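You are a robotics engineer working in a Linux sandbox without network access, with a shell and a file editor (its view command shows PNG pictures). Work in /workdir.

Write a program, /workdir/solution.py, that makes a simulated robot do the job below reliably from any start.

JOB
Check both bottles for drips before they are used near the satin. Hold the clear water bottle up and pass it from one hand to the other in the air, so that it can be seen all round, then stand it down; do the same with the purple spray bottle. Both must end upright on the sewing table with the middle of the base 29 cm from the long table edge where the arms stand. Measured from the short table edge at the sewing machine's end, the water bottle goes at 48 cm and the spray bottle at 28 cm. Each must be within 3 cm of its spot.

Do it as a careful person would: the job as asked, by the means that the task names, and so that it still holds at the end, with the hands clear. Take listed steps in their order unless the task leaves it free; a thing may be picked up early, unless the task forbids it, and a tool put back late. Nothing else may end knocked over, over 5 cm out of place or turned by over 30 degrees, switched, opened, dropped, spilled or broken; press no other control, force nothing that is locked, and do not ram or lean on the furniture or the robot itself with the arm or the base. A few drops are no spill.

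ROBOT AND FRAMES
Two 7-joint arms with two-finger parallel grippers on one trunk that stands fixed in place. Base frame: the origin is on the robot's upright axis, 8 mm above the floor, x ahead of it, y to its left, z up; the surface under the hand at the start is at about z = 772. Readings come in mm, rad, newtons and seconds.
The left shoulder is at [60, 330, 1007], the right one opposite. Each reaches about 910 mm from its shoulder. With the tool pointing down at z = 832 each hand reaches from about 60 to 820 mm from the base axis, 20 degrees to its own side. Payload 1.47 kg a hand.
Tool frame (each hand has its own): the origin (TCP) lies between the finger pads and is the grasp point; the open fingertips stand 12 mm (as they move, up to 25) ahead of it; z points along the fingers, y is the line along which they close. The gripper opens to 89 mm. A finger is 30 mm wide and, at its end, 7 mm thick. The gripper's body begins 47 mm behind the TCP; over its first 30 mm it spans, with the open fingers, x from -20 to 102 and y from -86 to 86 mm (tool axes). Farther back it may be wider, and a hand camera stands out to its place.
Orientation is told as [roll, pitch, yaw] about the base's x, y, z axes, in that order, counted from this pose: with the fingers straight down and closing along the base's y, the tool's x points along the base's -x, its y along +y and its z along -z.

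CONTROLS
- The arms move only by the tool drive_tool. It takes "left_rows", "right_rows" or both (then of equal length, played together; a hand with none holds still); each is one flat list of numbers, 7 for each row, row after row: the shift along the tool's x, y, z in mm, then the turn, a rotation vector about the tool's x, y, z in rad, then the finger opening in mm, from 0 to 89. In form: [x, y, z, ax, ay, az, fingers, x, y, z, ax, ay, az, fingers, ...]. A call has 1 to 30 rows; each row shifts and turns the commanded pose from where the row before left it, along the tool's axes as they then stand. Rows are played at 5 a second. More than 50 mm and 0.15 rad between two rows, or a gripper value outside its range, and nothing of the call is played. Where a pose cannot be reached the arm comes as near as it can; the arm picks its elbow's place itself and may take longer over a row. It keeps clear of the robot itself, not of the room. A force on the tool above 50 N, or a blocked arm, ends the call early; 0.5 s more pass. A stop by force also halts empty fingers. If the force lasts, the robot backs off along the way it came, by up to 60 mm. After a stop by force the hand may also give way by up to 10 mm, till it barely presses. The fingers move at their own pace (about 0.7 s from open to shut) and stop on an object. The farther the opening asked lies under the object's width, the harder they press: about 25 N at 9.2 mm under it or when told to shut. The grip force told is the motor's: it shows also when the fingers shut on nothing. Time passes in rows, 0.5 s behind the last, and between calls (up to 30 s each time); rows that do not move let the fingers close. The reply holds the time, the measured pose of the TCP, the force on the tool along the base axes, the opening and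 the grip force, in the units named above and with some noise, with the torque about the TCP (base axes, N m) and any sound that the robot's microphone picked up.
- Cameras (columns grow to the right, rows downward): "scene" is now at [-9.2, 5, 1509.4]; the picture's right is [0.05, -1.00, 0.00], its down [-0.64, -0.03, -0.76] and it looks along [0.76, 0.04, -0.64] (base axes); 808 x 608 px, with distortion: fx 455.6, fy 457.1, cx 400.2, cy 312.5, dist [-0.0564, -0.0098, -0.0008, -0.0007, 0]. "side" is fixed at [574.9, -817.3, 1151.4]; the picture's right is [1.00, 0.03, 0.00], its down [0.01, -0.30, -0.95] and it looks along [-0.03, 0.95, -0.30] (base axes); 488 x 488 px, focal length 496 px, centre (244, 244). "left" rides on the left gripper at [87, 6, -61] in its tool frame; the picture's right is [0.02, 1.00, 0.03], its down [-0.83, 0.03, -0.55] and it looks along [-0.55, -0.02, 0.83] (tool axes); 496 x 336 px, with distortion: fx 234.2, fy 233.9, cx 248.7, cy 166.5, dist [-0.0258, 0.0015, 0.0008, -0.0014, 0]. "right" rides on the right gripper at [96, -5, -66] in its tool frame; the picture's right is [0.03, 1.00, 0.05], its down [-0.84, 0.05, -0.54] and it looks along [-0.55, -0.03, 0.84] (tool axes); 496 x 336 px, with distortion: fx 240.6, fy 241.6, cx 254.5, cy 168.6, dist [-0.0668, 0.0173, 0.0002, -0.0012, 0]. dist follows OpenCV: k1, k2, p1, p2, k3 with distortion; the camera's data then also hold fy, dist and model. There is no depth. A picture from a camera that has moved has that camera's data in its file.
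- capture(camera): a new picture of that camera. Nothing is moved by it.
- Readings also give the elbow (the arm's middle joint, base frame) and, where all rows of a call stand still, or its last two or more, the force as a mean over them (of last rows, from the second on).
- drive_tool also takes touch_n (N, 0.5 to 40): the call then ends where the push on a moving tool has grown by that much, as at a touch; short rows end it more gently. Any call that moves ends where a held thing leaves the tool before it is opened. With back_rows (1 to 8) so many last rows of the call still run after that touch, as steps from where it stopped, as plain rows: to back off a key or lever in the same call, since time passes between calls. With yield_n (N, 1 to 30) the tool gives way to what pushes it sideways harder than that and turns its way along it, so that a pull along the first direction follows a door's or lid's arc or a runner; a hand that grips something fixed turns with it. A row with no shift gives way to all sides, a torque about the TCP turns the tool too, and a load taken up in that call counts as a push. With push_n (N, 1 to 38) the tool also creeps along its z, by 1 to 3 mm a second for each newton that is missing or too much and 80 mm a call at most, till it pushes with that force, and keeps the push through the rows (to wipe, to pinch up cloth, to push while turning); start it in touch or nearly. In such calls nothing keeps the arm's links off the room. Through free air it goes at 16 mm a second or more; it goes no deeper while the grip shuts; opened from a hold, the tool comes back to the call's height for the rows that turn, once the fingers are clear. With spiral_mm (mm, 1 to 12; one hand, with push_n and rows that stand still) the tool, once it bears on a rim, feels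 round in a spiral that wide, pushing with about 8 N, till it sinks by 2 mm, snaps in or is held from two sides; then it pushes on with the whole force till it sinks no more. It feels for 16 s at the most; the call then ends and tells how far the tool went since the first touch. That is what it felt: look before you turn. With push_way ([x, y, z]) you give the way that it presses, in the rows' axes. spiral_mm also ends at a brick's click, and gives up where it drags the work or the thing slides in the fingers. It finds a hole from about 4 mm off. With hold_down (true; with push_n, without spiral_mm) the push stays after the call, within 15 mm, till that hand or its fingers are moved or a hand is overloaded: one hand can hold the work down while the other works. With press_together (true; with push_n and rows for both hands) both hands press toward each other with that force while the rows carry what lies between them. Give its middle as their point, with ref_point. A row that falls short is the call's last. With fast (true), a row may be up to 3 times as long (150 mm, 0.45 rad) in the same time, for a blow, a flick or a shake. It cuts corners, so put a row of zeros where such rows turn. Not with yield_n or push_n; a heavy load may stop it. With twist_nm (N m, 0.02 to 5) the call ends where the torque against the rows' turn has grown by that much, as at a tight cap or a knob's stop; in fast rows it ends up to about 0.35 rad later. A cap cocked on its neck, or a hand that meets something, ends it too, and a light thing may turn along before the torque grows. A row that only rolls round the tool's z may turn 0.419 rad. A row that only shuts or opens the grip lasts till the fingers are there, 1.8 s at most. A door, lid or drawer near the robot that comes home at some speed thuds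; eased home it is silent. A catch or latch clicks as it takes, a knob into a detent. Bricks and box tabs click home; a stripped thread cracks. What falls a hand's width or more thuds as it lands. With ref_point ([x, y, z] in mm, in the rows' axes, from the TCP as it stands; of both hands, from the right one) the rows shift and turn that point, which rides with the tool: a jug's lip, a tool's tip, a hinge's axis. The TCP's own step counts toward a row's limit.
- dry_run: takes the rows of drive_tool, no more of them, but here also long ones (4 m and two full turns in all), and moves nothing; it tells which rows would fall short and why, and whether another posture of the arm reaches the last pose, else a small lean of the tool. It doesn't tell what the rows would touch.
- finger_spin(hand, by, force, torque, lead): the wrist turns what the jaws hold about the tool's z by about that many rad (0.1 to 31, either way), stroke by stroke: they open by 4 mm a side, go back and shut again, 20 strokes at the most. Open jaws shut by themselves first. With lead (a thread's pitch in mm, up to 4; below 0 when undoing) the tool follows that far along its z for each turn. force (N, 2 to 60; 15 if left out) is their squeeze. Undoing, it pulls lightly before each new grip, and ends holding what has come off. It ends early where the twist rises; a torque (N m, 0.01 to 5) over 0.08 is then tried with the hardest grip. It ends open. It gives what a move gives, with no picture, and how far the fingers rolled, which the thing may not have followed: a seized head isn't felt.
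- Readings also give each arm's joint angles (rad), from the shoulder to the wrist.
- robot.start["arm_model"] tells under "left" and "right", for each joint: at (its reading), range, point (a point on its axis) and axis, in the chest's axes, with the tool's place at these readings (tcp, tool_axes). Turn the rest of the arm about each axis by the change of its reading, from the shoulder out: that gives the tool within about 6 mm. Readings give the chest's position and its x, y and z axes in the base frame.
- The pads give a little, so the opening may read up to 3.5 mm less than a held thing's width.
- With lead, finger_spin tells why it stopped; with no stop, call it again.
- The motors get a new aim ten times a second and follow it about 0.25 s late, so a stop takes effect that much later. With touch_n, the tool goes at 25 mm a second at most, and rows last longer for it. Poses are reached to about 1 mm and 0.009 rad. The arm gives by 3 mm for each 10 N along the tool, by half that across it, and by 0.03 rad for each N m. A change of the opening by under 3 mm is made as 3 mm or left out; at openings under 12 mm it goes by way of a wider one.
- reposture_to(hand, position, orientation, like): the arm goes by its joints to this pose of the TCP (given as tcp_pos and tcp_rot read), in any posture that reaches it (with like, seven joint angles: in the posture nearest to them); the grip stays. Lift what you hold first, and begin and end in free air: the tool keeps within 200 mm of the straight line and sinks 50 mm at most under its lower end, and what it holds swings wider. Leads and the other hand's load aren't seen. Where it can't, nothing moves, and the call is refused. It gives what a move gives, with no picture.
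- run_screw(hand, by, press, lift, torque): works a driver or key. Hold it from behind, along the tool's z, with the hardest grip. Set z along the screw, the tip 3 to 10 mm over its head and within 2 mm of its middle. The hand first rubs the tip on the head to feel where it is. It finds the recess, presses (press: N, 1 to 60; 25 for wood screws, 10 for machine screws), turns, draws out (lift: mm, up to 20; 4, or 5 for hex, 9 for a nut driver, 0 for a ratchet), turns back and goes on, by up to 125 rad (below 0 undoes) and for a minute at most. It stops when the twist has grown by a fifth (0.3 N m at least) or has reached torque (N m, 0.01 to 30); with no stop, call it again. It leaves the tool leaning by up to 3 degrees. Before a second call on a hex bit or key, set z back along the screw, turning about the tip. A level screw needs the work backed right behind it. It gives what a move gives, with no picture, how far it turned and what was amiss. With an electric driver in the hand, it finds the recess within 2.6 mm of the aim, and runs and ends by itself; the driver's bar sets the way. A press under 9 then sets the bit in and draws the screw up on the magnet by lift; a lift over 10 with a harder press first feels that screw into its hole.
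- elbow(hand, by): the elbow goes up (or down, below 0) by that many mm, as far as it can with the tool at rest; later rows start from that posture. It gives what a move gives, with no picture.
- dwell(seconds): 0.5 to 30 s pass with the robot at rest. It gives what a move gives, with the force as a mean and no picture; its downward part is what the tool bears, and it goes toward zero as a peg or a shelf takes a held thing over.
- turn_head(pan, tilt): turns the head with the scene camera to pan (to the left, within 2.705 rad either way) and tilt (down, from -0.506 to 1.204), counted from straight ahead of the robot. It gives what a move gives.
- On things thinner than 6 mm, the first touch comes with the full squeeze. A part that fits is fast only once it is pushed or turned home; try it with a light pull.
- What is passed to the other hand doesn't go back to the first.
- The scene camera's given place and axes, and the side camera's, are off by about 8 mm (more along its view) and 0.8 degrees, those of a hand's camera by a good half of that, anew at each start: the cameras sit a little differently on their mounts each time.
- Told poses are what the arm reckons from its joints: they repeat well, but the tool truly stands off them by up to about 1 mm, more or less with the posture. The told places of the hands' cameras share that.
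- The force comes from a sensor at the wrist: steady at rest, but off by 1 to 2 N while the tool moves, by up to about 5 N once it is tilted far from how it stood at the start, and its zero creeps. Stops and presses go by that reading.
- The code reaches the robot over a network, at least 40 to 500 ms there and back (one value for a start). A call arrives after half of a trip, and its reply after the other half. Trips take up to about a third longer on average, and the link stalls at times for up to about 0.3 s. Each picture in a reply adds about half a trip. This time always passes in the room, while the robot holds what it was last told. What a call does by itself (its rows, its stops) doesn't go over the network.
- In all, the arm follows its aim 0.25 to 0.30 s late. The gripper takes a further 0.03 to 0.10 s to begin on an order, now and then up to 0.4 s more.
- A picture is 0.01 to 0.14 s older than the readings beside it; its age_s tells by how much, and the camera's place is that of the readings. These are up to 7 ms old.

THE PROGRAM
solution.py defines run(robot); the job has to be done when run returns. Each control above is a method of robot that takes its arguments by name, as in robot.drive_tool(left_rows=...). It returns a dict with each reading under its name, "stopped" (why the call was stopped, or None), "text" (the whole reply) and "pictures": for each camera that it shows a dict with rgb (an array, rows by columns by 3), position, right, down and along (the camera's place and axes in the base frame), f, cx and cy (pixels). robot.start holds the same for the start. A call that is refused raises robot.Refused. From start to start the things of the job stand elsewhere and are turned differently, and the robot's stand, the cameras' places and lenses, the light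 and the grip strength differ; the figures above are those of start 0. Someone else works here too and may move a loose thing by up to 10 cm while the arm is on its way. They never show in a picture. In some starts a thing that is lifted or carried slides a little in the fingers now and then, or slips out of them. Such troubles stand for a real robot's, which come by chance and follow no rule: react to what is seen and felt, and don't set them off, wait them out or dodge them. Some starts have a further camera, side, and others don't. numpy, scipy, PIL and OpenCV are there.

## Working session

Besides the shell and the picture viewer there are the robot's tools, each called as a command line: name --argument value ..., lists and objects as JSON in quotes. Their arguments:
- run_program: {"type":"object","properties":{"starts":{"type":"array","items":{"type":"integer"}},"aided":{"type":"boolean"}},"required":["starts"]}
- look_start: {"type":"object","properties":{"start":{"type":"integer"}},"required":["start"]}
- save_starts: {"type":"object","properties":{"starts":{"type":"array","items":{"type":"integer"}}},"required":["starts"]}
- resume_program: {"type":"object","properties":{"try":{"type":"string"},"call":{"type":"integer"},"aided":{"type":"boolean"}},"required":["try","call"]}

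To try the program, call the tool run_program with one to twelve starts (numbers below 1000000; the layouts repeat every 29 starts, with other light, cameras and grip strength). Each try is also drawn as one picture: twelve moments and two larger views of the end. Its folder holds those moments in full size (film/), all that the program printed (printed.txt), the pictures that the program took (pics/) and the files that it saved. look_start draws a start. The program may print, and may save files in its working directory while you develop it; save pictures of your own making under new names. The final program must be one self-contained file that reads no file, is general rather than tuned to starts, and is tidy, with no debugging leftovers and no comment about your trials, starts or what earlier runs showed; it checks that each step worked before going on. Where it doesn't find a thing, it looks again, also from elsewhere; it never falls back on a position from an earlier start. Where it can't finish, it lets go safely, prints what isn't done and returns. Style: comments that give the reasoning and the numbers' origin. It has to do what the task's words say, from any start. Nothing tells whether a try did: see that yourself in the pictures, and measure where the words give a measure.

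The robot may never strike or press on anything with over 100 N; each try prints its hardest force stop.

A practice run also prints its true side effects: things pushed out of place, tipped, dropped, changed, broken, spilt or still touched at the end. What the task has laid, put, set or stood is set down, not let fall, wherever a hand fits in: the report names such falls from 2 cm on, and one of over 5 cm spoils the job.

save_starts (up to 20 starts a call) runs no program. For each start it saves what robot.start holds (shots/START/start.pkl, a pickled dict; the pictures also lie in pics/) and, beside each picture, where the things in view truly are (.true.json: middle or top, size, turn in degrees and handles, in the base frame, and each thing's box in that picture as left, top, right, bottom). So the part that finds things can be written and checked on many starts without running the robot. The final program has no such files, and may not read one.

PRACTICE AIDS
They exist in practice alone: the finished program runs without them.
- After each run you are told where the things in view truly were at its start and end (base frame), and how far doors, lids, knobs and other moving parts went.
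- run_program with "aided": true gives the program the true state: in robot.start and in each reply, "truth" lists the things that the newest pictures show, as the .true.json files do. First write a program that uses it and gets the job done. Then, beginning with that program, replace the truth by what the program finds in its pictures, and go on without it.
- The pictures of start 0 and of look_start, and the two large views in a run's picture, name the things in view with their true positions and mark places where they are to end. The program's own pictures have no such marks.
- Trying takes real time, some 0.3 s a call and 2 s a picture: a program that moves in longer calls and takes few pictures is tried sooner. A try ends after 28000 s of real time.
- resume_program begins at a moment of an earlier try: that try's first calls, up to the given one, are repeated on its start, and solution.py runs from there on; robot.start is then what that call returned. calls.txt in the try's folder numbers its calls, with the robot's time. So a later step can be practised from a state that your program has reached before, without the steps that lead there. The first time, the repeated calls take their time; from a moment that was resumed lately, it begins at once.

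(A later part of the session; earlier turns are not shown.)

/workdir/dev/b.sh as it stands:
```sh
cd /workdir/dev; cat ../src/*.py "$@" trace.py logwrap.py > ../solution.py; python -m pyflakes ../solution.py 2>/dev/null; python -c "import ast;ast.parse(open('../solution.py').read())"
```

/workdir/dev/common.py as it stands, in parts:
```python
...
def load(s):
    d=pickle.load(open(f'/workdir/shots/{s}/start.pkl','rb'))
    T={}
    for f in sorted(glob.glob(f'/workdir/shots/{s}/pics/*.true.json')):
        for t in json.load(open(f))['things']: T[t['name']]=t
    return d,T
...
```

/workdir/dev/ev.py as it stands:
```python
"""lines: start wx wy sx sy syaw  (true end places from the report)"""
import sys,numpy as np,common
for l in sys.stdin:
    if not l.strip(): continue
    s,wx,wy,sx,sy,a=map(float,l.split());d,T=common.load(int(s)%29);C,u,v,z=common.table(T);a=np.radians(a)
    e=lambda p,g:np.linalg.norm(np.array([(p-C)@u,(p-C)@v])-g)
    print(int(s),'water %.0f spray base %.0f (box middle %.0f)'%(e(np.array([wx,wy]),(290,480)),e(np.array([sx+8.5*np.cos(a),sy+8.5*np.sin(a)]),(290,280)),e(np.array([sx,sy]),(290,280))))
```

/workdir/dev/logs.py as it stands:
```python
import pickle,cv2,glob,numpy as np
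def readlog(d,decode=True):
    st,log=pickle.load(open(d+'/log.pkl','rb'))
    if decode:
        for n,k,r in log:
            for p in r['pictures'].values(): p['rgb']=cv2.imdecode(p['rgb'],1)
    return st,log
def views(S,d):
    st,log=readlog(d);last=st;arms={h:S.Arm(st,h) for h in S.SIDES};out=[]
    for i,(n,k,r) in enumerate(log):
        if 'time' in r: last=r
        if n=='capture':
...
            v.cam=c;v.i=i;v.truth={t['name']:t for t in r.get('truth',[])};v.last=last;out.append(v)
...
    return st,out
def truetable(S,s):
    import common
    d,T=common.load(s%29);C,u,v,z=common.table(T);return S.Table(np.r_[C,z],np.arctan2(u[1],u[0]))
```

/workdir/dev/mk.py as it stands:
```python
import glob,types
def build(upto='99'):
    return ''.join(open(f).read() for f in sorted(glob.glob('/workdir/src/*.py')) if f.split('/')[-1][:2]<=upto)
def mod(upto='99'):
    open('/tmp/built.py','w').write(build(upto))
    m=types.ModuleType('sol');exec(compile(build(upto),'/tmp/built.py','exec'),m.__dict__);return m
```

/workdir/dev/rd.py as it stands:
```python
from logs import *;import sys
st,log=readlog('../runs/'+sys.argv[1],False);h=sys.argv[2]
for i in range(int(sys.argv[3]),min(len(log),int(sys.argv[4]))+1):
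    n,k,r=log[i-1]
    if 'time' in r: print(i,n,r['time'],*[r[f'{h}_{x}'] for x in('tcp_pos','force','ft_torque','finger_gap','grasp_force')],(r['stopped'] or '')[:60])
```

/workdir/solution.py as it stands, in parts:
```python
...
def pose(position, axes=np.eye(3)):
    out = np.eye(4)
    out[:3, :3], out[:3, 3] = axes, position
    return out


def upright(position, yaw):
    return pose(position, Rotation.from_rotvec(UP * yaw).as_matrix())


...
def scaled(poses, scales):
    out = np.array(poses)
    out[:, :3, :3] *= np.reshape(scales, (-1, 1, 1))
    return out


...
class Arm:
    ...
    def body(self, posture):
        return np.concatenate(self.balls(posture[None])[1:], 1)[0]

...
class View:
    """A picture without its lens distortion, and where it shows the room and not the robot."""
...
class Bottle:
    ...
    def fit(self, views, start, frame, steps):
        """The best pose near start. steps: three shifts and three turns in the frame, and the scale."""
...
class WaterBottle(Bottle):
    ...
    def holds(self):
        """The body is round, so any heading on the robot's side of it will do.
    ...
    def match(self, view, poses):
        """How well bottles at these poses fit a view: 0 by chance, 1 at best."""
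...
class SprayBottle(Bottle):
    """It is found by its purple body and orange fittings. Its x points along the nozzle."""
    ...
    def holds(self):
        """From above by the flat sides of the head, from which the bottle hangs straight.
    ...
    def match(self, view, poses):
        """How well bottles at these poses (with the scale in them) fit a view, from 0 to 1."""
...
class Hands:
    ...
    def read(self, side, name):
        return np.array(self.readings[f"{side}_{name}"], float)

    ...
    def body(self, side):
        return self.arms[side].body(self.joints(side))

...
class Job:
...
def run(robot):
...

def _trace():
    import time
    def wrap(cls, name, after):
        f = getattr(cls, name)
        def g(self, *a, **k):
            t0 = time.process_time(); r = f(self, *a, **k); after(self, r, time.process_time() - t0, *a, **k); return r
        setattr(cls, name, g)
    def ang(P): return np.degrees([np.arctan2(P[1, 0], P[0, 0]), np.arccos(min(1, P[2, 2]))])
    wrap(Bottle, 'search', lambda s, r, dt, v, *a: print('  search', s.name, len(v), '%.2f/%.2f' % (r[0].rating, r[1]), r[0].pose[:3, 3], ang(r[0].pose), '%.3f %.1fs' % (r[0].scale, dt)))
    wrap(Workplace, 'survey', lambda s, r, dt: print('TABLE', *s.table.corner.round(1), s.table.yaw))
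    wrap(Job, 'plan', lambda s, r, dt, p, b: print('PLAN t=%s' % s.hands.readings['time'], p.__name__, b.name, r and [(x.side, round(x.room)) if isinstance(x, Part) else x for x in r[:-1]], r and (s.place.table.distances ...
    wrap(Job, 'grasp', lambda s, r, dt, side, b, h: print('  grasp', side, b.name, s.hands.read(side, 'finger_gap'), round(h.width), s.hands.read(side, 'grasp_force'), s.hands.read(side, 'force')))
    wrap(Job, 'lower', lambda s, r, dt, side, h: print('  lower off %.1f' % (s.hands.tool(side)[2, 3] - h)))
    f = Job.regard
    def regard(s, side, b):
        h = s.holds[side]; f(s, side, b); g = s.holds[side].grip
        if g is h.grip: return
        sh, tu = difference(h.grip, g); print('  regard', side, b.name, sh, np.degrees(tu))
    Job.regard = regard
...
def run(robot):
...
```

run_program --starts '[736,25,1044,1045,1046,1047,1048,1049,1050,1051,1052,1053]'

```text
start 736: the program ran to its end; ended at 199 s after 116 calls; force stops 0; side effects: none; picture: runs/014_start736/film.png
truly, at the start (base frame, mm): water bottle middle [776.0, 19.0, 876.0], turned 85.0 degrees; table behind the tape measure top [522.0, -47.0, 775.0], turned 85.0 degrees; small spray bottle middle [413.0, 64.0, 890.0], turned 85.0 degrees; small spray bottle trigger middle [410.0, 33.0, 959.0], turned to -0.0 degrees (shut 0.0, open 20.0); lower satin facing middle [596.0, 227.0, 775.0], its own corners [[658.0, 136.0, 775.0], [672.0, 306.0, 775.0], [533.0, 317.0, 775.0], [520.0, 148.0, 775.0]], 100% lying open; upper satin facing middle [596.0, 229.0, 776.0], its own corners [[653.0, 143.0, 776.0], [666.0, 304.0, 776.0], [539.0, 314.0, 776.0], [526.0, 153.0, 776.0]], 100% lying open; lid middle [776.0, 19.0, 973.0], turned 85.0 degrees
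truly, at the end (base frame, mm): water bottle middle [499.0, -142.0, 876.0], turned 53.0 degrees; table behind the tape measure top [522.0, -47.0, 775.0], turned 85.0 degrees; small spray bottle middle [513.0, 49.0, 890.0], turned 60.0 degrees; lid middle [499.0, -142.0, 973.0], turned 53.0 degrees; small spray bottle trigger middle [498.0, 22.0, 959.0], turned to -0.0 degrees (shut 0.0, open 20.0)
truly, parts that move: small spray bottle trigger turns from 0 (shut) to 20 (open) degrees: -0 at the start, -0 to -0 on the way, -0 at the end

start 25: the program ran to its end; ended at 190 s after 115 calls; force stops 0; side effects: none; picture: runs/014_start25/film.png
truly, at the start (base frame, mm): water bottle middle [842.0, 96.0, 880.0], turned 90.0 degrees; table behind the tape measure top [594.0, 11.0, 779.0], turned 90.0 degrees; small spray bottle middle [513.0, 109.0, 888.0], turned 90.0 degrees; small spray bottle trigger middle [513.0, 79.0, 954.0], turned to -0.0 degrees (shut 0.0, open 20.0); upper satin facing middle [648.0, 291.0, 779.0], its own corners [[711.0, 210.0, 779.0], [712.0, 372.0, 779.0], [584.0, 373.0, 779.0], [583.0, 211.0, 779.0]], 100% lying open; lower satin facing middle [648.0, 289.0, 779.0], its own corners [[717.0, 204.0, 779.0], [718.0, 374.0, 779.0], [579.0, 375.0, 779.0], [577.0, 205.0, 779.0]], 100% lying open
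truly, at the end (base frame, mm): water bottle middle [580.0, -83.0, 880.0], turned 75.0 degrees; table behind the tape measure top [594.0, 11.0, 779.0], turned 90.0 degrees; small spray bottle middle [589.0, 115.0, 888.0], turned 180.0 degrees; lid middle [580.0, -83.0, 977.0], turned 75.0 degrees; small spray bottle trigger middle [619.0, 115.0, 954.0], turned to -0.0 degrees (shut 0.0, open 20.0)
truly, parts that move: small spray bottle trigger turns from 0 (shut) to 20 (open) degrees: -0 at the start, -0 to -0 on the way, -0 at the end; presser foot lever turns from 0 (shut) to 50 (open) degrees: 0 at the start, 0 to 0 on the way, 0 at the end

start 1044: the program ran to its end; ended at 195 s after 117 calls; force stops 0; side effects: none; picture: runs/014_start1044/film.png
truly, at the start (base frame, mm): water bottle middle [830.0, -18.0, 873.0], turned 83.0 degrees; table behind the tape measure top [574.0, -75.0, 772.0], turned 83.0 degrees; small spray bottle middle [455.0, 199.0, 889.0], turned 83.0 degrees; small spray bottle trigger middle [451.0, 167.0, 959.0], turned to -0.0 degrees (shut 0.0, open 20.0); upper satin facing middle [658.0, 197.0, 773.0], its own corners [[712.0, 109.0, 773.0], [730.0, 270.0, 773.0], [604.0, 285.0, 773.0], [585.0, 124.0, 773.0]], 100% lying open; lower satin facing middle [658.0, 195.0, 772.0], its own corners [[717.0, 103.0, 772.0], [736.0, 272.0, 772.0], [598.0, 288.0, 772.0], [579.0, 119.0, 772.0]], 100% lying open
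truly, at the end (base frame, mm): water bottle middle [553.0, -170.0, 873.0], turned -31.0 degrees; table behind the tape measure top [574.0, -75.0, 772.0], turned 83.0 degrees; small spray bottle middle [571.0, 20.0, 889.0], turned 75.0 degrees; lid middle [553.0, -170.0, 970.0], turned -31.0 degrees; small spray bottle trigger middle [563.0, -11.0, 959.0], turned to -0.0 degrees (shut 0.0, open 20.0)
truly, parts that move: small spray bottle trigger turns from 0 (shut) to 20 (open) degrees: -0 at the start, -0 to -0 on the way, -0 at the end; presser foot lever turns from 0 (shut) to 50 (open) degrees: 0 at the start, 0 to 0 on the way, 0 at the end

start 1045: the program ran to its end; ended at 279 s after 149 calls; force stops 0; side effects: none; picture: runs/014_start1045/film.png
truly, at the start (base frame, mm): water bottle middle [820.0, 20.0, 884.0], turned 83.0 degrees; table behind the tape measure top [565.0, -36.0, 783.0], turned 83.0 degrees; small spray bottle middle [485.0, 250.0, 902.0], turned 83.0 degrees; small spray bottle trigger middle [481.0, 218.0, 974.0], turned to -0.0 degrees (shut 0.0, open 20.0); upper satin facing middle [649.0, 236.0, 784.0], its own corners [[703.0, 148.0, 784.0], [722.0, 309.0, 784.0], [595.0, 324.0, 784.0], [576.0, 163.0, 784.0]], 100% lying open; lower satin facing middle [649.0, 234.0, 783.0], its own corners [[708.0, 141.0, 783.0], [728.0, 310.0, 783.0], [590.0, 327.0, 783.0], [570.0, 158.0, 783.0]], 100% lying open; tape measure middle [752.0, -105.0, 788.0], its own corners [[916.0, -377.0, 786.0], [834.0, -27.0, 783.0], [832.0, -26.0, 802.0], [903.0, -391.0, 784.0]], 79% lying open; lid middle [820.0, 20.0, 981.0], turned 83.0 degrees
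truly, at the end (base frame, mm): water bottle middle [540.0, -133.0, 884.0], turned 7.0 degrees; table behind the tape measure top [565.0, -36.0, 783.0], turned 83.0 degrees; small spray bottle middle [574.0, 66.0, 902.0], turned -180.0 degrees; lid middle [540.0, -133.0, 981.0], turned 7.0 degrees; small spray bottle trigger middle [606.0, 66.0, 974.0], turned to -0.0 degrees (shut 0.0, open 20.0)
truly, parts that move: small spray bottle trigger turns from 0 (shut) to 20 (open) degrees: -0 at the start, -0 to -0 on the way, -0 at the end; presser foot lever turns from 0 (shut) to 50 (open) degrees: 0 at the start, 0 to 0 on the way, 0 at the end

start 1046: the program ran to its end; ended at 293 s after 167 calls; force stops 0; side effects: none; picture: runs/014_start1046/film.png
truly, at the start (base frame, mm): water bottle middle [775.0, 24.0, 872.0], turned 91.0 degrees; table behind the tape measure top [529.0, -65.0, 770.0], turned 91.0 degrees; small spray bottle middle [500.0, 34.0, 890.0], turned 91.0 degrees; small spray bottle trigger middle [501.0, 1.0, 962.0], turned to -0.0 degrees (shut 0.0, open 20.0); upper satin facing middle [577.0, 216.0, 771.0], its own corners [[642.0, 136.0, 771.0], [639.0, 298.0, 771.0], [512.0, 296.0, 771.0], [514.0, 134.0, 771.0]], 100% lying open; lower satin facing middle [577.0, 214.0, 771.0], its own corners [[647.0, 130.0, 771.0], [645.0, 300.0, 771.0], [506.0, 298.0, 771.0], [508.0, 129.0, 771.0]], 100% lying open; lid middle [775.0, 24.0, 969.0], turned 91.0 degrees; dark trimming middle [730.0, 24.0, 771.0], its own corners [[737.0, 13.0, 771.0], [731.0, 39.0, 771.0], [720.0, 28.0, 771.0], [720.0, 16.0, 771.0]], 100% lying open
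truly, at the end (base frame, mm): water bottle middle [517.0, -162.0, 872.0], turned 104.0 degrees; table behind the tape measure top [529.0, -65.0, 770.0], turned 91.0 degrees; small spray bottle middle [521.0, 36.0, 890.0], turned -179.0 degrees; lid middle [517.0, -162.0, 969.0], turned 104.0 degrees; small spray bottle trigger middle [553.0, 37.0, 962.0], turned to -0.0 degrees (shut 0.0, open 20.0)
truly, parts that move: small spray bottle trigger turns from 0 (shut) to 20 (open) degrees: -0 at the start, -0 to -0 on the way, -0 at the end; presser foot lever turns from 0 (shut) to 50 (open) degrees: 0 at the start, 0 to 0 on the way, 0 at the end

start 1047: the program ran to its end; ended at 308 s after 166 calls; force stops 0; side effects: none; picture: runs/014_start1047/film.png
truly, at the start (base frame, mm): water bottle middle [759.0, -8.0, 872.0], turned 87.0 degrees; table behind the tape measure top [507.0, -78.0, 770.0], turned 87.0 degrees; small spray bottle middle [464.0, 224.0, 881.0], turned 87.0 degrees; small spray bottle trigger middle [463.0, 194.0, 948.0], turned to -0.0 degrees (shut 0.0, open 20.0); upper satin facing middle [576.0, 198.0, 771.0], its own corners [[635.0, 113.0, 771.0], [644.0, 275.0, 771.0], [517.0, 283.0, 771.0], [507.0, 121.0, 771.0]], 100% lying open; lower satin facing middle [576.0, 196.0, 771.0], its own corners [[640.0, 107.0, 771.0], [650.0, 277.0, 771.0], [511.0, 286.0, 771.0], [501.0, 116.0, 771.0]], 100% lying open; lid middle [759.0, -8.0, 969.0], turned 87.0 degrees; tape measure middle [698.0, -136.0, 776.0], its own corners [[878.0, -398.0, 774.0], [776.0, -54.0, 771.0], [774.0, -53.0, 790.0], [866.0, -413.0, 772.0]], 79% lying open
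truly, at the end (base frame, mm): water bottle middle [489.0, -176.0, 872.0], turned -10.0 degrees; table behind the tape measure top [507.0, -78.0, 770.0], turned 87.0 degrees; small spray bottle middle [498.0, 14.0, 881.0], turned 75.0 degrees; lid middle [489.0, -176.0, 969.0], turned -10.0 degrees; small spray bottle trigger middle [490.0, -16.0, 948.0], turned to -0.0 degrees (shut 0.0, open 20.0)
truly, parts that move: small spray bottle trigger turns from 0 (shut) to 20 (open) degrees: -0 at the start, -0 to -0 on the way, -0 at the end; presser foot slides from 0 (shut) to 8 (open) mm: 0 at the start, 0 to 0 on the way, 0 at the end; presser foot lever turns from 0 (shut) to 50 (open) degrees: 0 at the start, 0 to 0 on the way, 0 at the end

start 1048: the program ran to its end; ended at 176 s after 109 calls; force stops 0; side effects: none; picture: runs/014_start1048/film.png
truly, at the start (base frame, mm): water bottle middle [845.0, 184.0, 872.0], turned 92.0 degrees; table behind the tape measure top [601.0, 92.0, 771.0], turned 92.0 degrees; small spray bottle middle [359.0, 371.0, 878.0], turned 92.0 degrees; small spray bottle trigger middle [359.0, 341.0, 943.0], turned to -0.0 degrees (shut 0.0, open 20.0)
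truly, at the end (base frame, mm): water bottle middle [592.0, -4.0, 872.0], turned 66.0 degrees; table behind the tape measure top [601.0, 92.0, 771.0], turned 92.0 degrees; small spray bottle middle [595.0, 193.0, 878.0], turned 180.0 degrees; small spray bottle trigger middle [625.0, 193.0, 943.0], turned to -0.0 degrees (shut 0.0, open 20.0); lid middle [592.0, -4.0, 969.0], turned 66.0 degrees
truly, parts that move: small spray bottle trigger turns from 0 (shut) to 20 (open) degrees: -0 at the start, -0 to -0 on the way, -0 at the end; presser foot lever turns from 0 (shut) to 50 (open) degrees: 0 at the start, 0 to 0 on the way, 0 at the end

start 1049: the program ran to its end; ended at 234 s after 136 calls; force stops 0; side effects: none; picture: runs/014_start1049/film.png
truly, at the start (base frame, mm): water bottle middle [808.0, 19.0, 888.0], turned 89.0 degrees; table behind the tape measure top [558.0, -62.0, 786.0], turned 89.0 degrees; small spray bottle middle [428.0, 173.0, 899.0], turned 89.0 degrees; small spray bottle trigger middle [428.0, 143.0, 967.0], turned to -0.0 degrees (shut 0.0, open 20.0); upper satin facing middle [616.0, 217.0, 787.0], its own corners [[678.0, 135.0, 787.0], [681.0, 297.0, 787.0], [554.0, 300.0, 787.0], [550.0, 138.0, 787.0]], 100% lying open; lower satin facing middle [616.0, 215.0, 786.0], its own corners [[684.0, 129.0, 786.0], [687.0, 299.0, 786.0], [548.0, 302.0, 786.0], [544.0, 132.0, 786.0]], 100% lying open
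truly, at the end (base frame, mm): water bottle middle [544.0, -160.0, 888.0], turned 54.0 degrees; table behind the tape measure top [558.0, -62.0, 786.0], turned 89.0 degrees; small spray bottle middle [547.0, 37.0, 899.0], turned 60.0 degrees; lid middle [544.0, -160.0, 985.0], turned 54.0 degrees; small spray bottle trigger middle [532.0, 10.0, 967.0], turned to -0.0 degrees (shut 0.0, open 20.0)
truly, parts that move: small spray bottle trigger turns from 0 (shut) to 20 (open) degrees: -0 at the start, -0 to -0 on the way, -0 at the end; presser foot slides from 0 (shut) to 8 (open) mm: 0 at the start, 0 to 0 on the way, 0 at the end; presser foot lever turns from 0 (shut) to 50 (open) degrees: 0 at the start, 0 to 0 on the way, 0 at the end

start 1050: the program ran to its end; ended at 194 s after 107 calls; force stops 0; side effects: none; picture: runs/014_start1050/film.png
truly, at the start (base frame, mm): water bottle middle [805.0, 110.0, 878.0], turned 93.0 degrees; table behind the tape measure top [563.0, 9.0, 777.0], turned 93.0 degrees; small spray bottle middle [474.0, 145.0, 894.0], turned 93.0 degrees; small spray bottle trigger middle [476.0, 113.0, 965.0], turned to -0.0 degrees (shut 0.0, open 20.0); upper satin facing middle [598.0, 292.0, 777.0], its own corners [[667.0, 215.0, 777.0], [657.0, 377.0, 777.0], [530.0, 369.0, 777.0], [539.0, 208.0, 777.0]], 100% lying open; lower satin facing middle [599.0, 290.0, 777.0], its own corners [[673.0, 209.0, 777.0], [663.0, 379.0, 777.0], [524.0, 371.0, 777.0], [534.0, 202.0, 777.0]], 100% lying open; lid middle [805.0, 110.0, 975.0], turned 93.0 degrees
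truly, at the end (base frame, mm): water bottle middle [557.0, -90.0, 878.0], turned 89.0 degrees; table behind the tape measure top [563.0, 9.0, 777.0], turned 93.0 degrees; small spray bottle middle [545.0, 102.0, 894.0], turned 90.0 degrees; lid middle [557.0, -90.0, 975.0], turned 89.0 degrees; small spray bottle trigger middle [545.0, 70.0, 965.0], turned to -0.0 degrees (shut 0.0, open 20.0); upper satin facing middle [598.0, 292.0, 777.0], its own corners [[667.0, 215.0, 777.0], [657.0, 377.0, 777.0], [530.0, 369.0, 777.0], [539.0, 208.0, 777.0]], 100% lying open; lower satin facing middle [599.0, 290.0, 777.0], its own corners [[673.0, 209.0, 777.0], [663.0, 379.0, 777.0], [524.0, 371.0, 777.0], [534.0, 202.0, 777.0]], 100% lying open
truly, parts that move: small spray bottle trigger turns from 0 (shut) to 20 (open) degrees: -0 at the start, -0 to -0 on the way, -0 at the end; presser foot lever turns from 0 (shut) to 50 (open) degrees: 0 at the start, 0 to 0 on the way, 0 at the end

start 1051: the program ran to its end; ended at 188 s after 112 calls; force stops 0; side effects: none; picture: runs/014_start1051/film.png
truly, at the start (base frame, mm): water bottle middle [797.0, -14.0, 875.0], turned 87.0 degrees; table behind the tape measure top [546.0, -89.0, 774.0], turned 87.0 degrees; small spray bottle middle [364.0, 193.0, 884.0], turned 87.0 degrees; small spray bottle trigger middle [362.0, 163.0, 951.0], turned to -0.0 degrees (shut 0.0, open 20.0); upper satin facing middle [611.0, 189.0, 774.0], its own corners [[671.0, 105.0, 774.0], [677.0, 267.0, 774.0], [550.0, 273.0, 774.0], [543.0, 111.0, 774.0]], 100% lying open; lower satin facing middle [611.0, 187.0, 774.0], its own corners [[676.0, 99.0, 774.0], [683.0, 269.0, 774.0], [545.0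, 275.0, 774.0], [537.0, 106.0, 774.0]], 100% lying open; lid middle [797.0, -14.0, 972.0], turned 87.0 degrees; tape measure middle [738.0, -144.0, 779.0], its own corners [[922.0, -403.0, 777.0], [814.0, -60.0, 774.0], [812.0, -59.0, 793.0], [910.0, -418.0, 775.0]], 79% lying open; dark trimming middle [752.0, -12.0, 774.0], its own corners [[758.0, -23.0, 774.0], [754.0, 4.0, 774.0], [742.0, -7.0, 774.0], [741.0, -19.0, 774.0]], 100% lying open
truly, at the end (base frame, mm): water bottle middle [527.0, -187.0, 875.0], turned 55.0 degrees; table behind the tape measure top [546.0, -89.0, 774.0], turned 87.0 degrees; small spray bottle middle [537.0, 5.0, 884.0], turned 75.0 degrees; lid middle [527.0, -187.0, 972.0], turned 55.0 degrees; small spray bottle trigger middle [529.0, -24.0, 951.0], turned to -0.0 degrees (shut 0.0, open 20.0)
truly, parts that move: small spray bottle trigger turns from 0 (shut) to 20 (open) degrees: -0 at the start, -0 to -0 on the way, -0 at the end; presser foot lever turns from 0 (shut) to 50 (open) degrees: 0 at the start, 0 to 0 on the way, 0 at the end

start 1052: the program ran to its end; ended at 190 s after 107 calls; force stops 0; side effects: none; picture: runs/014_start1052/film.png
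truly, at the start (base frame, mm): water bottle middle [796.0, 116.0, 885.0], turned 90.0 degrees; table behind the tape measure top [549.0, 30.0, 784.0], turned 90.0 degrees; small spray bottle middle [311.0, 143.0, 892.0], turned 90.0 degrees; small spray bottle trigger middle [311.0, 114.0, 957.0], turned to -0.0 degrees (shut 0.0, open 20.0); upper satin facing middle [600.0, 310.0, 785.0], its own corners [[664.0, 229.0, 785.0], [663.0, 391.0, 785.0], [536.0, 391.0, 785.0], [536.0, 229.0, 785.0]], 100% lying open; lower satin facing middle [601.0, 308.0, 784.0], its own corners [[670.0, 223.0, 784.0], [669.0, 393.0, 784.0], [530.0, 393.0, 784.0], [531.0, 224.0, 784.0]], 100% lying open
truly, at the end (base frame, mm): water bottle middle [535.0, -68.0, 885.0], turned 75.0 degrees; table behind the tape measure top [549.0, 30.0, 784.0], turned 90.0 degrees; small spray bottle middle [536.0, 123.0, 892.0], turned 90.0 degrees; lid middle [535.0, -68.0, 982.0], turned 75.0 degrees; small spray bottle trigger middle [536.0, 93.0, 957.0], turned to -0.0 degrees (shut 0.0, open 20.0); upper satin facing middle [600.0, 310.0, 785.0], its own corners [[664.0, 229.0, 785.0], [663.0, 391.0, 785.0], [536.0, 391.0, 785.0], [536.0, 229.0, 785.0]], 100% lying open; lower satin facing middle [601.0, 308.0, 784.0], its own corners [[670.0, 223.0, 784.0], [669.0, 393.0, 784.0], [530.0, 393.0, 784.0], [531.0, 224.0, 784.0]], 100% lying open
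truly, parts that move: small spray bottle trigger turns from 0 (shut) to 20 (open) degrees: -0 at the start, -0 to -0 on the way, -0 at the end; presser foot lever turns from 0 (shut) to 50 (open) degrees: 0 at the start, 0 to 0 on the way, 0 at the end; presser foot slides from 0 (shut) to 8 (open) mm: 0 at the start, 0 to 0 on the way, 0 at the end

start 1053: the program ran to its end; ended at 345 s after 200 calls; force stops 0; side effects: none; picture: runs/014_start1053/film.png
truly, at the start (base frame, mm): water bottle middle [820.0, 48.0, 890.0], turned 86.0 degrees; table behind the tape measure top [568.0, -22.0, 788.0], turned 86.0 degrees; small spray bottle middle [311.0, 144.0, 892.0], turned 86.0 degrees; small spray bottle trigger middle [309.0, 116.0, 955.0], turned to -0.0 degrees (shut 0.0, open 20.0); upper satin facing middle [637.0, 254.0, 789.0], its own corners [[696.0, 169.0, 789.0], [705.0, 331.0, 789.0], [578.0, 339.0, 789.0], [568.0, 178.0, 789.0]], 100% lying open; lower satin facing middle [637.0, 252.0, 789.0], its own corners [[701.0, 163.0, 789.0], [711.0, 333.0, 789.0], [573.0, 342.0, 789.0], [562.0, 172.0, 789.0]], 100% lying open; tape measure middle [759.0, -80.0, 794.0], its own corners [[938.0, -343.0, 792.0], [836.0, 2.0, 789.0], [834.0, 3.0, 808.0], [925.0, -357.0, 790.0]], 79% lying open; lid middle [820.0, 48.0, 987.0], turned 86.0 degrees
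truly, at the end (base frame, mm): water bottle middle [549.0, -119.0, 890.0], turned 68.0 degrees; table behind the tape measure top [568.0, -22.0, 788.0], turned 86.0 degrees; small spray bottle middle [558.0, 78.0, 892.0], turned -150.0 degrees; lid middle [549.0, -119.0, 987.0], turned 68.0 degrees; small spray bottle trigger middle [582.0, 93.0, 955.0], turned to -0.0 degrees (shut 0.0, open 20.0)
truly, parts that move: small spray bottle trigger turns from 0 (shut) to 20 (open) degrees: -0 at the start, -0 to -0 on the way, -0 at the end; presser foot lever turns from 0 (shut) to 50 (open) degrees: 0 at the start, 0 to 0 on the way, 0 at the end; presser foot slides from 0 (shut) to 8 (open) mm: 0 at the start, 0 to 0 on the way, 0 at the end
```

```bash
cd /workdir; cat > dev/odd.sh <<'E'
for d in /workdir/runs/$1_*; do echo "== $(basename $d)"; grep -v -e search -e "force on the tool changed" -e "was passed" -e TABLE $d/out.txt | grep -v -E "lower off -?[0-3]\.|grasp .* (2[2-5]|4[7-9]|5[0-5])\.[0-9] |posture off 0\.[1-3]" | sed -e 's/; the commanded.*//' -e 's/array//' | cut -c1-150; done
E
bash dev/odd.sh 014; cd dev; python ev.py <<'E'
736 499 -142 513 49 60
25 580 -83 589 115 180
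1044 553 -170 571 20 75
1045 540 -133 574 66 180
1046 517 -162 521 36 -179
1047 489 -176 498 14 75
1048 592 -4 595 193 180
1049 544 -160 547 37 60
1050 557 -90 545 102 90
1051 527 -187 537 5 75
1052 535 -68 536 123 90
1053 549 -119 558 78 -150
E
```

```text
== 014_start1044
PLAN t=32.2 plan_pass water bottle [('left', 34), ('right', 55)] (([250., 480.]), 300) 5.6s
PLAN t=115.3 plan_pass spray bottle [('right', 40), ('left', 61)] (([250., 280.]), 160) 3.7s
== 014_start1045
PLAN t=37.0 plan_pass water bottle [('left', 43), ('right', 63)] (([250., 480.]), 230) 6.4s
PLAN t=127.0 plan_pass spray bottle [('left', 76), ('right', 60)] (([250., 180.]), 160) 3.6s
  regard left spray bottle [-0.1 -0.  -2.6] [-0.   2.6 -0. ]
  regard right spray bottle [0.2 0.  2.2] [-0.   5.4 -0. ]
  lower off 5.9
PLAN t=219.1 plan_stand spray bottle [('right', 45), 100.0] (([290., 280.]), 0) 1.4s
== 014_start1046
PLAN t=41.2 plan_pass water bottle [('left', 43), ('right', 63)] (([250., 480.]), 230) 5.3s
PLAN t=117.7 plan_pass spray bottle [('right', 72), ('left', 55)] (([250., 280.]), 160) 4.5s
   [84 drive_tool t=148.6] stopped in row 6 (right hand): the held thing left the tool
With the spray bottle: the right hand stopped in row 6 (right hand): the held thing left the tool
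PLAN t=161.5 plan_pass spray bottle [('right', 72), ('left', 61)] (([250., 280.]), 160) 1.6s
   [125 drive_tool t=216.4] stopped in row 2 (left hand): the held thing left the tool
With the spray bottle: the left hand stopped in row 2 (left hand): the held thing left the tool
  lower off 96.8
PLAN t=232.8 plan_stand spray bottle [('left', 47), 100.0] (([290., 280.]), 0) 1.6s
  lower off 7.3
== 014_start1047
PLAN t=42.0 plan_pass water bottle [('left', 37), ('right', 63)] (([250., 480.]), 160) 6.0s
PLAN t=128.6 plan_pass spray bottle [('right', 44), ('left', 54)] (([250., 180.]), 160) 3.9s
   [91 reposture_to t=167.4] heard: thud | stopped (right hand): the held thing left the tool
   posture off 0.57
With the spray bottle: the left arm stopped (right hand): the held thing left the tool
   [98 drive_tool t=181.2] right hand out of reach, approached as far as the arm can: row 4 (row 4: the arm is stretched; short by 22.0 mm and 0.0 rad
PLAN t=186.7 plan_pass spray bottle [('right', 58), ('left', 58)] (([250., 180.]), 160) 1.6s
   [116 drive_tool t=218.2] stopped in row 6 (right hand): the held thing left the tool
With the spray bottle: the right hand stopped in row 6 (right hand): the held thing left the tool
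PLAN t=231.3 plan_pass spray bottle [('right', 58), ('left', 61)] (([250., 180.]), 160) 1.8s
== 014_start1048
PLAN t=29.9 plan_pass water bottle [('left', 69), ('right', 63)] (([250., 280.]), 160) 4.7s
PLAN t=100.4 plan_pass spray bottle [('left', 32), ('right', 31)] (([250., 180.]), 230) 3.2s
== 014_start1049
PLAN t=35.4 plan_pass water bottle [('left', 57), ('right', 63)] (([250., 380.]), 230) 4.3s
PLAN t=111.2 plan_pass spray bottle [('right', 50), ('left', 61)] (([250., 280.]), 160) 3.7s
  regard left spray bottle [ 0.4  0.  11.6] [-0.   1.9 -0. ]
With the spray bottle: the left hand did not reach its pose.
  lower off 125.3
PLAN t=185.1 plan_stand spray bottle [('left', 8), 100.0] (([290., 280.]), 0) 0.5s
== 014_start1050
PLAN t=36.3 plan_pass water bottle [('left', 62), ('right', 63)] (([250., 480.]), 230) 5.3s
PLAN t=114.2 plan_pass spray bottle [('right', 58), ('left', 61)] (([250., 280.]), 160) 3.4s
== 014_start1051
PLAN t=39.3 plan_pass water bottle [('left', 60), ('right', 63)] (([250., 380.]), 160) 5.3s
PLAN t=110.5 plan_pass spray bottle [('right', 64), ('left', 61)] (([250., 280.]), 160) 4.1s
== 014_start1052
PLAN t=33.8 plan_pass water bottle [('left', 77), ('right', 63)] (([250., 480.]), 160) 5.1s
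PLAN t=111.7 plan_pass spray bottle [('right', 64), ('left', 61)] (([250., 280.]), 160) 4.0s
== 014_start1053
PLAN t=30.9 plan_pass water bottle [('left', 71), ('right', 63)] (([250., 380.]), 160) 4.1s
PLAN t=103.5 plan_pass spray bottle [('right', 71), ('left', 61)] (([250., 280.]), 160) 3.9s
   [83 drive_tool t=141.0] heard: thud | stopped in row 9 (right hand): the held thing left the tool
With the spray bottle: the right hand stopped in row 9 (right hand): the held thing left the tool
PLAN t=153.2 plan_stand spray bottle [('right', 36), 100.0] (([290., 280.]), 0) 1.7s
  grasp right spray bottle 31.2 31 28.0 [-1.1 -0.1  7.7]
  regard right spray bottle [ -0.1  -3.6 -21.1] [-9.5  0.   0.1]
  lower off 9.1
PLAN t=218.0 plan_pass spray bottle [('right', 80), ('left', 30)] (([250., 280.]), 230) 2.1s
   [140 drive_tool t=248.1] stopped in row 5 (right hand): the held thing left the tool
With the spray bottle: the right hand stopped in row 5 (right hand): the held thing left the tool
PLAN t=260.2 plan_pass spray bottle [('right', 81), ('left', 32)] (([250., 280.]), 230) 1.7s
  regard right spray bottle [0.1 0.  2.2] [ 0.   3.2 -0. ]
  grasp left spray bottle 46.4 47 28.4 [ 0.7 -2.5  2.2]
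== 014_start25
PLAN t=30.8 plan_pass water bottle [('left', 59), ('right', 45)] (([250., 480.]), 160) 5.8s
PLAN t=102.9 plan_pass spray bottle [('left', 81), ('right', 41)] (([250., 180.]), 160) 3.6s
== 014_start736
PLAN t=37.0 plan_pass water bottle [('left', 40), ('right', 57)] (([250., 480.]), 160) 4.5s
PLAN t=123.3 plan_pass spray bottle [('right', 69), ('left', 57)] (([250., 280.]), 160) 3.9s
736 water 4 spray base 3 (box middle 5)
25 water 6 spray base 4 (box middle 10)
1044 water 6 spray base 3 (box middle 6)
1045 water 2 spray base 3 (box middle 11)
1046 water 3 spray base 1 (box middle 8)
1047 water 3 spray base 2 (box middle 9)
1048 water 5 spray base 3 (box middle 11)
1049 water 3 spray base 8 (box middle 2)
1050 water 3 spray base 3 (box middle 7)
1051 water 1 spray base 4 (box middle 7)
1052 water 2 spray base 3 (box middle 7)
1053 water 3 spray base 10 (box middle 2)
```

```bash
cd /workdir/dev; python rd.py 014_start1049 left 88 108 | grep -v repost | cut -c1-130; echo; python rd.py 014_start1045 right 92 115 | grep -v repost | cut -c1-130; grep -A4 "lower off 5.9" ../runs/014_start1045/out.txt | cut -c1-100; head -1 ../runs/014_start1045/out.txt; grep -B8 "regard left" ../runs/014_start1045/out.txt | cut -c1-100; grep -n capture ../runs/014_start1045/calls.txt | awk -F: '$1>85 && $1<115{printf "%s ",$1}'
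```

```text
88 drive_tool 156.6 [506.7, 52.9, 1023.8] [-0.5, 1.9, -1.0] [-0.23, -0.03, 0.11] 88.9 0.1 
89 drive_tool 158.4 [506.9, 53.1, 1023.7] [-1.0, 1.3, -1.0] [-0.19, 0.0, 0.27] 50.4 27.7 
90 drive_tool 160.2 [506.7, 53.1, 1022.7] [-0.8, 1.4, -1.1] [-0.17, -0.04, 0.16] 50.4 27.7 
91 drive_tool 162.6 [506.6, 53.1, 1022.7] [-0.6, 1.4, -1.2] [-0.18, -0.04, 0.14] 50.4 28.3 
94 drive_tool 168.4 [554.3, 49.8, 963.5] [-0.1, -0.2, -0.9] [-0.06, 0.0, 0.03] 50.4 28.1 
98 drive_tool 170.9 [555.9, 48.4, 964.0] [1.0, 2.9, 27.9] [-0.2, 0.47, 0.06] 32.8 28.4 
99 dwell 172.4 [555.9, 48.3, 963.9] [1.8, 2.7, 27.6] [-0.19, 0.3, -0.18] 32.8 28.0 
100 drive_tool 173.5 [555.9, 48.3, 963.9] [0.0, -0.3, -0.9] [-0.17, 0.09, 0.05] 32.8 27.7 stopped in row 2 (left hand): the force 
101 drive_tool 174.7 [556.0, 48.3, 963.9] [0.0, -0.1, -0.4] [-0.07, 0.05, 0.08] 32.8 27.9 stopped in row 2 (left hand): the force 
102 drive_tool 176.5 [555.9, 48.3, 963.8] [0.0, -0.3, -1.0] [-0.13, 0.05, 0.01] 88.9 0.0 
103 drive_tool 178.8 [600.7, 125.5, 978.0] [0.1, -0.2, -0.9] [-0.12, 0.03, 0.01] 88.9 0.0 
104 drive_tool 180.8 [600.5, 124.5, 1077.8] [-0.1, 0.1, -0.9] [-0.12, 0.03, 0.05] 88.9 0.1 

95 drive_tool 178.6 [531.5, 169.8, 1024.4] [-0.7, 0.0, 0.1] [0.0, 0.0, 0.0] 88.4 0.0 
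96 drive_tool 180.5 [531.5, 169.8, 1024.5] [-0.9, -0.4, 0.2] [0.04, -0.04, 0.04] 53.2 27.6 
97 drive_tool 182.5 [531.2, 169.6, 1023.3] [-0.5, 0.0, -0.1] [0.0, 0.02, -0.01] 53.2 27.8 
98 drive_tool 184.9 [531.2, 169.6, 1023.2] [-0.5, -0.1, -0.3] [0.01, -0.01, 0.03] 53.2 28.1 
102 drive_tool 193.7 [553.9, 71.5, 961.3] [-0.5, 0.2, -0.3] [0.01, -0.01, 0.02] 53.2 27.6 
106 drive_tool 196.5 [553.0, 71.0, 933.1] [-0.6, 0.2, -0.2] [0.01, 0.0, 0.01] 53.2 27.6 
107 drive_tool 199.5 [553.9, 71.2, 883.5] [-0.5, 0.1, -0.3] [0.01, -0.01, 0.03] 53.2 28.1 
108 drive_tool 202.3 [552.9, 72.7, 868.8] [-1.0, 0.2, 0.1] [-0.04, -0.04, 0.0] 53.2 28.0 stopped in row 10 (right hand): the force
109 drive_tool 203.9 [552.4, 71.7, 868.8] [-1.7, 0.9, -0.1] [0.0, -0.02, 0.02] 88.4 0.0 
110 drive_tool 207.2 [477.1, 115.7, 888.0] [-0.5, 0.1, 0.0] [-0.01, -0.04, 0.02] 88.4 0.1 
111 drive_tool 209.3 [477.4, 114.9, 988.5] [-0.5, 0.1, -0.1] [-0.01, -0.03, 0.02] 88.4 0.1 
  lower off 5.9
  search spray bottle 3 2.49/0.00 [545.2  77.1 785.6] [-30.   0.] 1.026 1.2s
  search spray bottle 3 1.47/0.00 [534.1  57.3 814. ] [-27.2  91.1] 1.022 1.0s
  search water bottle 3 1.09/0.28 [ 539.1 -132.3  785.6] [0. 0.] 1.000 1.7s
PLAN t=219.1 plan_stand spray bottle [('right', 45), 100.0] (array([290., 280.]), 0) 1.4s
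TABLE 309.3 378.2 785.6 -0.12027780840651031
  search spray bottle 3 1.64/0.00 [436.6 236.6 792.5] [-65.7  77.4] 1.019 1.4s
  search water bottle 3 1.17/0.29 [ 539.5 -132.7  785.6] [0. 0.] 1.000 1.5s
PLAN t=127.0 plan_pass spray bottle [('left', 76), ('right', 60)] (array([250., 180.]), 160) 3.6s
  search spray bottle 3 2.06/0.00 [485.1 256.5 785.6] [-98.6   0. ] 1.022 1.4s
  search water bottle 3 0.77/0.23 [ 539.2 -132.7  785.6] [0. 0.] 1.000 1.9s
  search spray bottle 3 1.96/0.00 [487.3 256.7 785.6] [-100.7    0. ] 1.022 1.2s
  search water bottle 3 0.73/0.23 [ 538.8 -132.7  785.6] [0. 0.] 1.000 1.8s
  grasp left spray bottle 25.7 25 28.1 [-0.2  1.2  0.1]
  regard left spray bottle [-0.1 -0.  -2.6] [-0.   2.6 -0. ]
92 93 94 103 104 105 
```

```bash
cd /workdir/dev; cat logs.py; cat > replay.py <<'E'
"""replay a run's log through its own solution.py; save the inputs of each regard"""
import sys,types,pickle,io,contextlib,numpy as np
from logs import readlog
d='/workdir/runs/'+sys.argv[1]
src=open(d+'/solution.py').read().split('\n\n\ndef _trace')[0]
S=types.ModuleType('s');exec(src,S.__dict__)
st,log=readlog(d,True);it=iter(log);out=[];last=[]
class R:
    start=st
    class Refused(Exception): pass
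    def __getattr__(s,n):
        def f(**k):
            m,_,r=next(it);assert m==n,(m,n)
            if n=='capture': last.append((k['camera'],r['pictures'][k['camera']]))
            return r
        return f
f=S.Job.regard
def regard(s,side,b):
    tool=s.hands.tool(side);P=tool@np.linalg.inv(s.holds[side].grip);f(s,side,b)
    out.append(dict(name=b.name,side=side,tool=tool,P=P,scale=b.scale,pics=last[-3:],mounts=s.place.mounts,body=np.vstack([s.hands.body(x) for x in S.SIDES]),passed=b.passed,width=s.holds[side].width))
S.Job.regard=regard
try:
    with contextlib.redirect_stdout(io.StringIO()): S.run(R())
except Exception as e: print(sys.argv[1],'ended',repr(e))
pickle.dump(out,open('/tmp/reg_'+sys.argv[1]+'.pkl','wb'))
E
ls ../runs | grep ^014 | OMP_NUM_THREADS=1 xargs -P 4 -n 1 python replay.py
cat > treg2.py <<'E'
from mk import *;import pickle,glob,numpy as np
S=mod();np.set_printoptions(precision=1,suppress=True,linewidth=200,sign=' ')
for g in sorted(glob.glob('/tmp/reg_014*')):
  for i,e in enumerate(pickle.load(open(g,'rb'))):
    if e['name'][0]!='s': continue
    b=S.SprayBottle();b.scale=e['scale'];V=[S.View(c,p,e['body'],e['mounts'][c]) for c,p in e['pics']];t=e['tool'];P=e['P']
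    fr=S.upright(t[:3,3],np.arctan2(-t[0,1],t[1,1]));o=[]
    rv=lambda P,s:np.array([100*b.match(v,S.scaled(P[None],s))[0] for v in V]).round().astype(int)
    for st in((0,0,3,0,.03,0,0),(3,0,3,0,.03,0,0),(3,3,3,0,.03,0,0)):
        x=b.fit(V,P,fr,st);D=np.linalg.inv(fr)@x.pose@np.linalg.inv(P)@fr
        o+=[np.r_[D[:3,3],np.degrees(D[0,2])].round().astype(int),rv(x.pose,x.scale).sum()]
    print(g[-8:-4],i,e['side'][0],round(e['width']),rv(P,b.scale),rv(P,b.scale).sum(),*o)
E
python treg2.py
```

```text
import pickle,cv2,glob,numpy as np
def readlog(d,decode=True):
    st,log=pickle.load(open(d+'/log.pkl','rb'))
    if decode:
        for n,k,r in log:
            for p in r['pictures'].values(): p['rgb']=cv2.imdecode(p['rgb'],1)
    return st,log
def views(S,d):
    st,log=readlog(d);last=st;arms={h:S.Arm(st,h) for h in S.SIDES};out=[]
    for i,(n,k,r) in enumerate(log):
        if 'time' in r: last=r
        if n=='capture':
            c=k['camera'];v=S.View(c,r['pictures'][c],np.vstack([arms[h].body(np.array(last[h+'_joint angles'])) for h in S.SIDES]),np.zeros(6))
            v.cam=c;v.i=i;v.truth={t['name']:t for t in r.get('truth',[])};v.last=last;out.append(v)
    st['views']=[S.View(c,st['pictures'][c],np.vstack([arms[h].body(np.array(st[h+'_joint angles'])) for h in S.SIDES]),np.zeros(6)) for c in S.SIDES]
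    return st,out
def truetable(S,s):
    import common
    d,T=common.load(s%29);C,u,v,z=common.table(T);return S.Table(np.r_[C,z],np.arctan2(u[1],u[0]))
1044 2 r 25 [ 87  92  52] 231 [ 0  0 -1  0] 233 [ 1  0 -1  0] 233 [ 1  0 -1  0] 233
1044 3 l 53 [ 82  98  90] 270 [ 0  0  0  0] 270 [ 0  0  0  0] 270 [ 0  0  0  0] 271
1045 2 l 25 [ 84  24  80] 188 [ 0  0  3  3] 197 [-2  0  4  2] 198 [-2  2  6  0] 203
1045 3 r 54 [ 59  70  71] 200 [ 0  0 -2  5] 205 [10  0  1 -3] 213 [15  2  1 -6] 215
1045 4 r 26 [ 75  86  19] 180 [ 0  0  1  0] 180 [ 0  0  1  0] 180 [ 0  0  1  0] 181
1046 2 r 25 [ 86  95  50] 231 [ 0  0 -3  0] 232 [ 0  0 -3  0] 232 [ 0 -1 -3  0] 233
1046 3 l 54 [ 83  73  84] 240 [ 0  0 -3  0] 245 [ 0  0 -3  0] 245 [ 0  0 -3  0] 245
1046 4 l 26 [ 81  17  85] 183 [ 0  0 -6  0] 189 [-2  0 -7 -1] 190 [-3 -1 -7 -1] 192
1047 2 r 24 [ 85  90  44] 219 [ 0  0  3 -1] 227 [ 3  0  3  0] 234 [ 3  0  3  0] 234
1047 3 l 50 [ 78  96  81] 255 [ 0  0  1  0] 256 [-2  0  1  2] 258 [-2 -1  1  2] 260
1048 2 l 23 [ 86  20  90] 196 [ 0  0  0  0] 196 [-3  0 -4 -2] 198 [-3  0 -4 -2] 198
1048 3 r 49 [ 79  73  89] 241 [ 0  0 -2 -1] 243 [-2  0 -2  0] 243 [-2  1 -2  0] 245
1049 2 r 24 [ 84  93  46] 223 [ 0  0  0  0] 223 [ 1  0  0  0] 223 [ 1 -1  0  0] 225
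1049 3 l 51 [ 81   0  28] 109 [  0   0 -12   2] 118 [ -2   0 -12   3] 118 [  0  -5 -12   2] 121
1049 4 l 24 [ 83  18  89] 190 [ 0  0 -1 -1] 192 [ 1  0  0 -1] 191 [ 1  1  2 -1] 193
1050 2 r 25 [ 89  83  49] 221 [ 0  0  3  0] 229 [ 0  0  3  0] 229 [ 0 -2  2  0] 230
1050 3 l 53 [ 81  74  82] 237 [ 0  0  0  0] 237 [-2  0  0  1] 238 [-2  0  0  1] 239
1051 2 r 24 [ 81  95  40] 216 [ 0  0  4  0] 217 [ 2  0  0  1] 220 [ 2  1  0  1] 220
1051 3 l 51 [ 75  80  80] 235 [ 0  0 -1  3] 251 [-2  0  5  1] 251 [-2  2  6  1] 253
1052 2 r 23 [ 87  96  53] 236 [ 0  0  0 -1] 238 [ 2  0 -1  0] 239 [ 2  1 -1  0] 240
1052 3 l 50 [ 73  98  83] 254 [ 0  0  1 -1] 254 [-2  0  0  0] 257 [-2  0  0  0] 257
1053 2 r 31 [  0  31   1] 32 [ 0  0 21 -9] 42 [15  0  6 -2] 41 [ -4  21 -14  -7] 44
1053 3 r 22 [ 77  87  20] 184 [ 0  0 -2  3] 186 [-3  0 -3  1] 186 [-2  0 -2  2] 187
1053 4 l 47 [ 36  89  73] 198 [ 0  0  0 -2] 204 [ 2  0  1 -4] 205 [ 2  0  1 -4] 205
rt25 2 l 23 [ 75  23  67] 165 [ 0  0 -2  0] 166 [-2  0 -1 -1] 166 [-2  2  0 -1] 168
rt25 3 r 48 [ 65  69  87] 221 [ 0  0  3  0] 230 [ 4  0  3 -2] 230 [ 4  2  2 -3] 234
t736 2 r 24 [ 83  86  46] 215 [ 0  0  3  0] 226 [-2  0  3  0] 228 [-2  0  3  0] 228
t736 3 l 52 [ 83  73  78] 234 [ 0  0  5  1] 264 [ 0  0  4  1] 265 [-1  2  4  2] 267
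```

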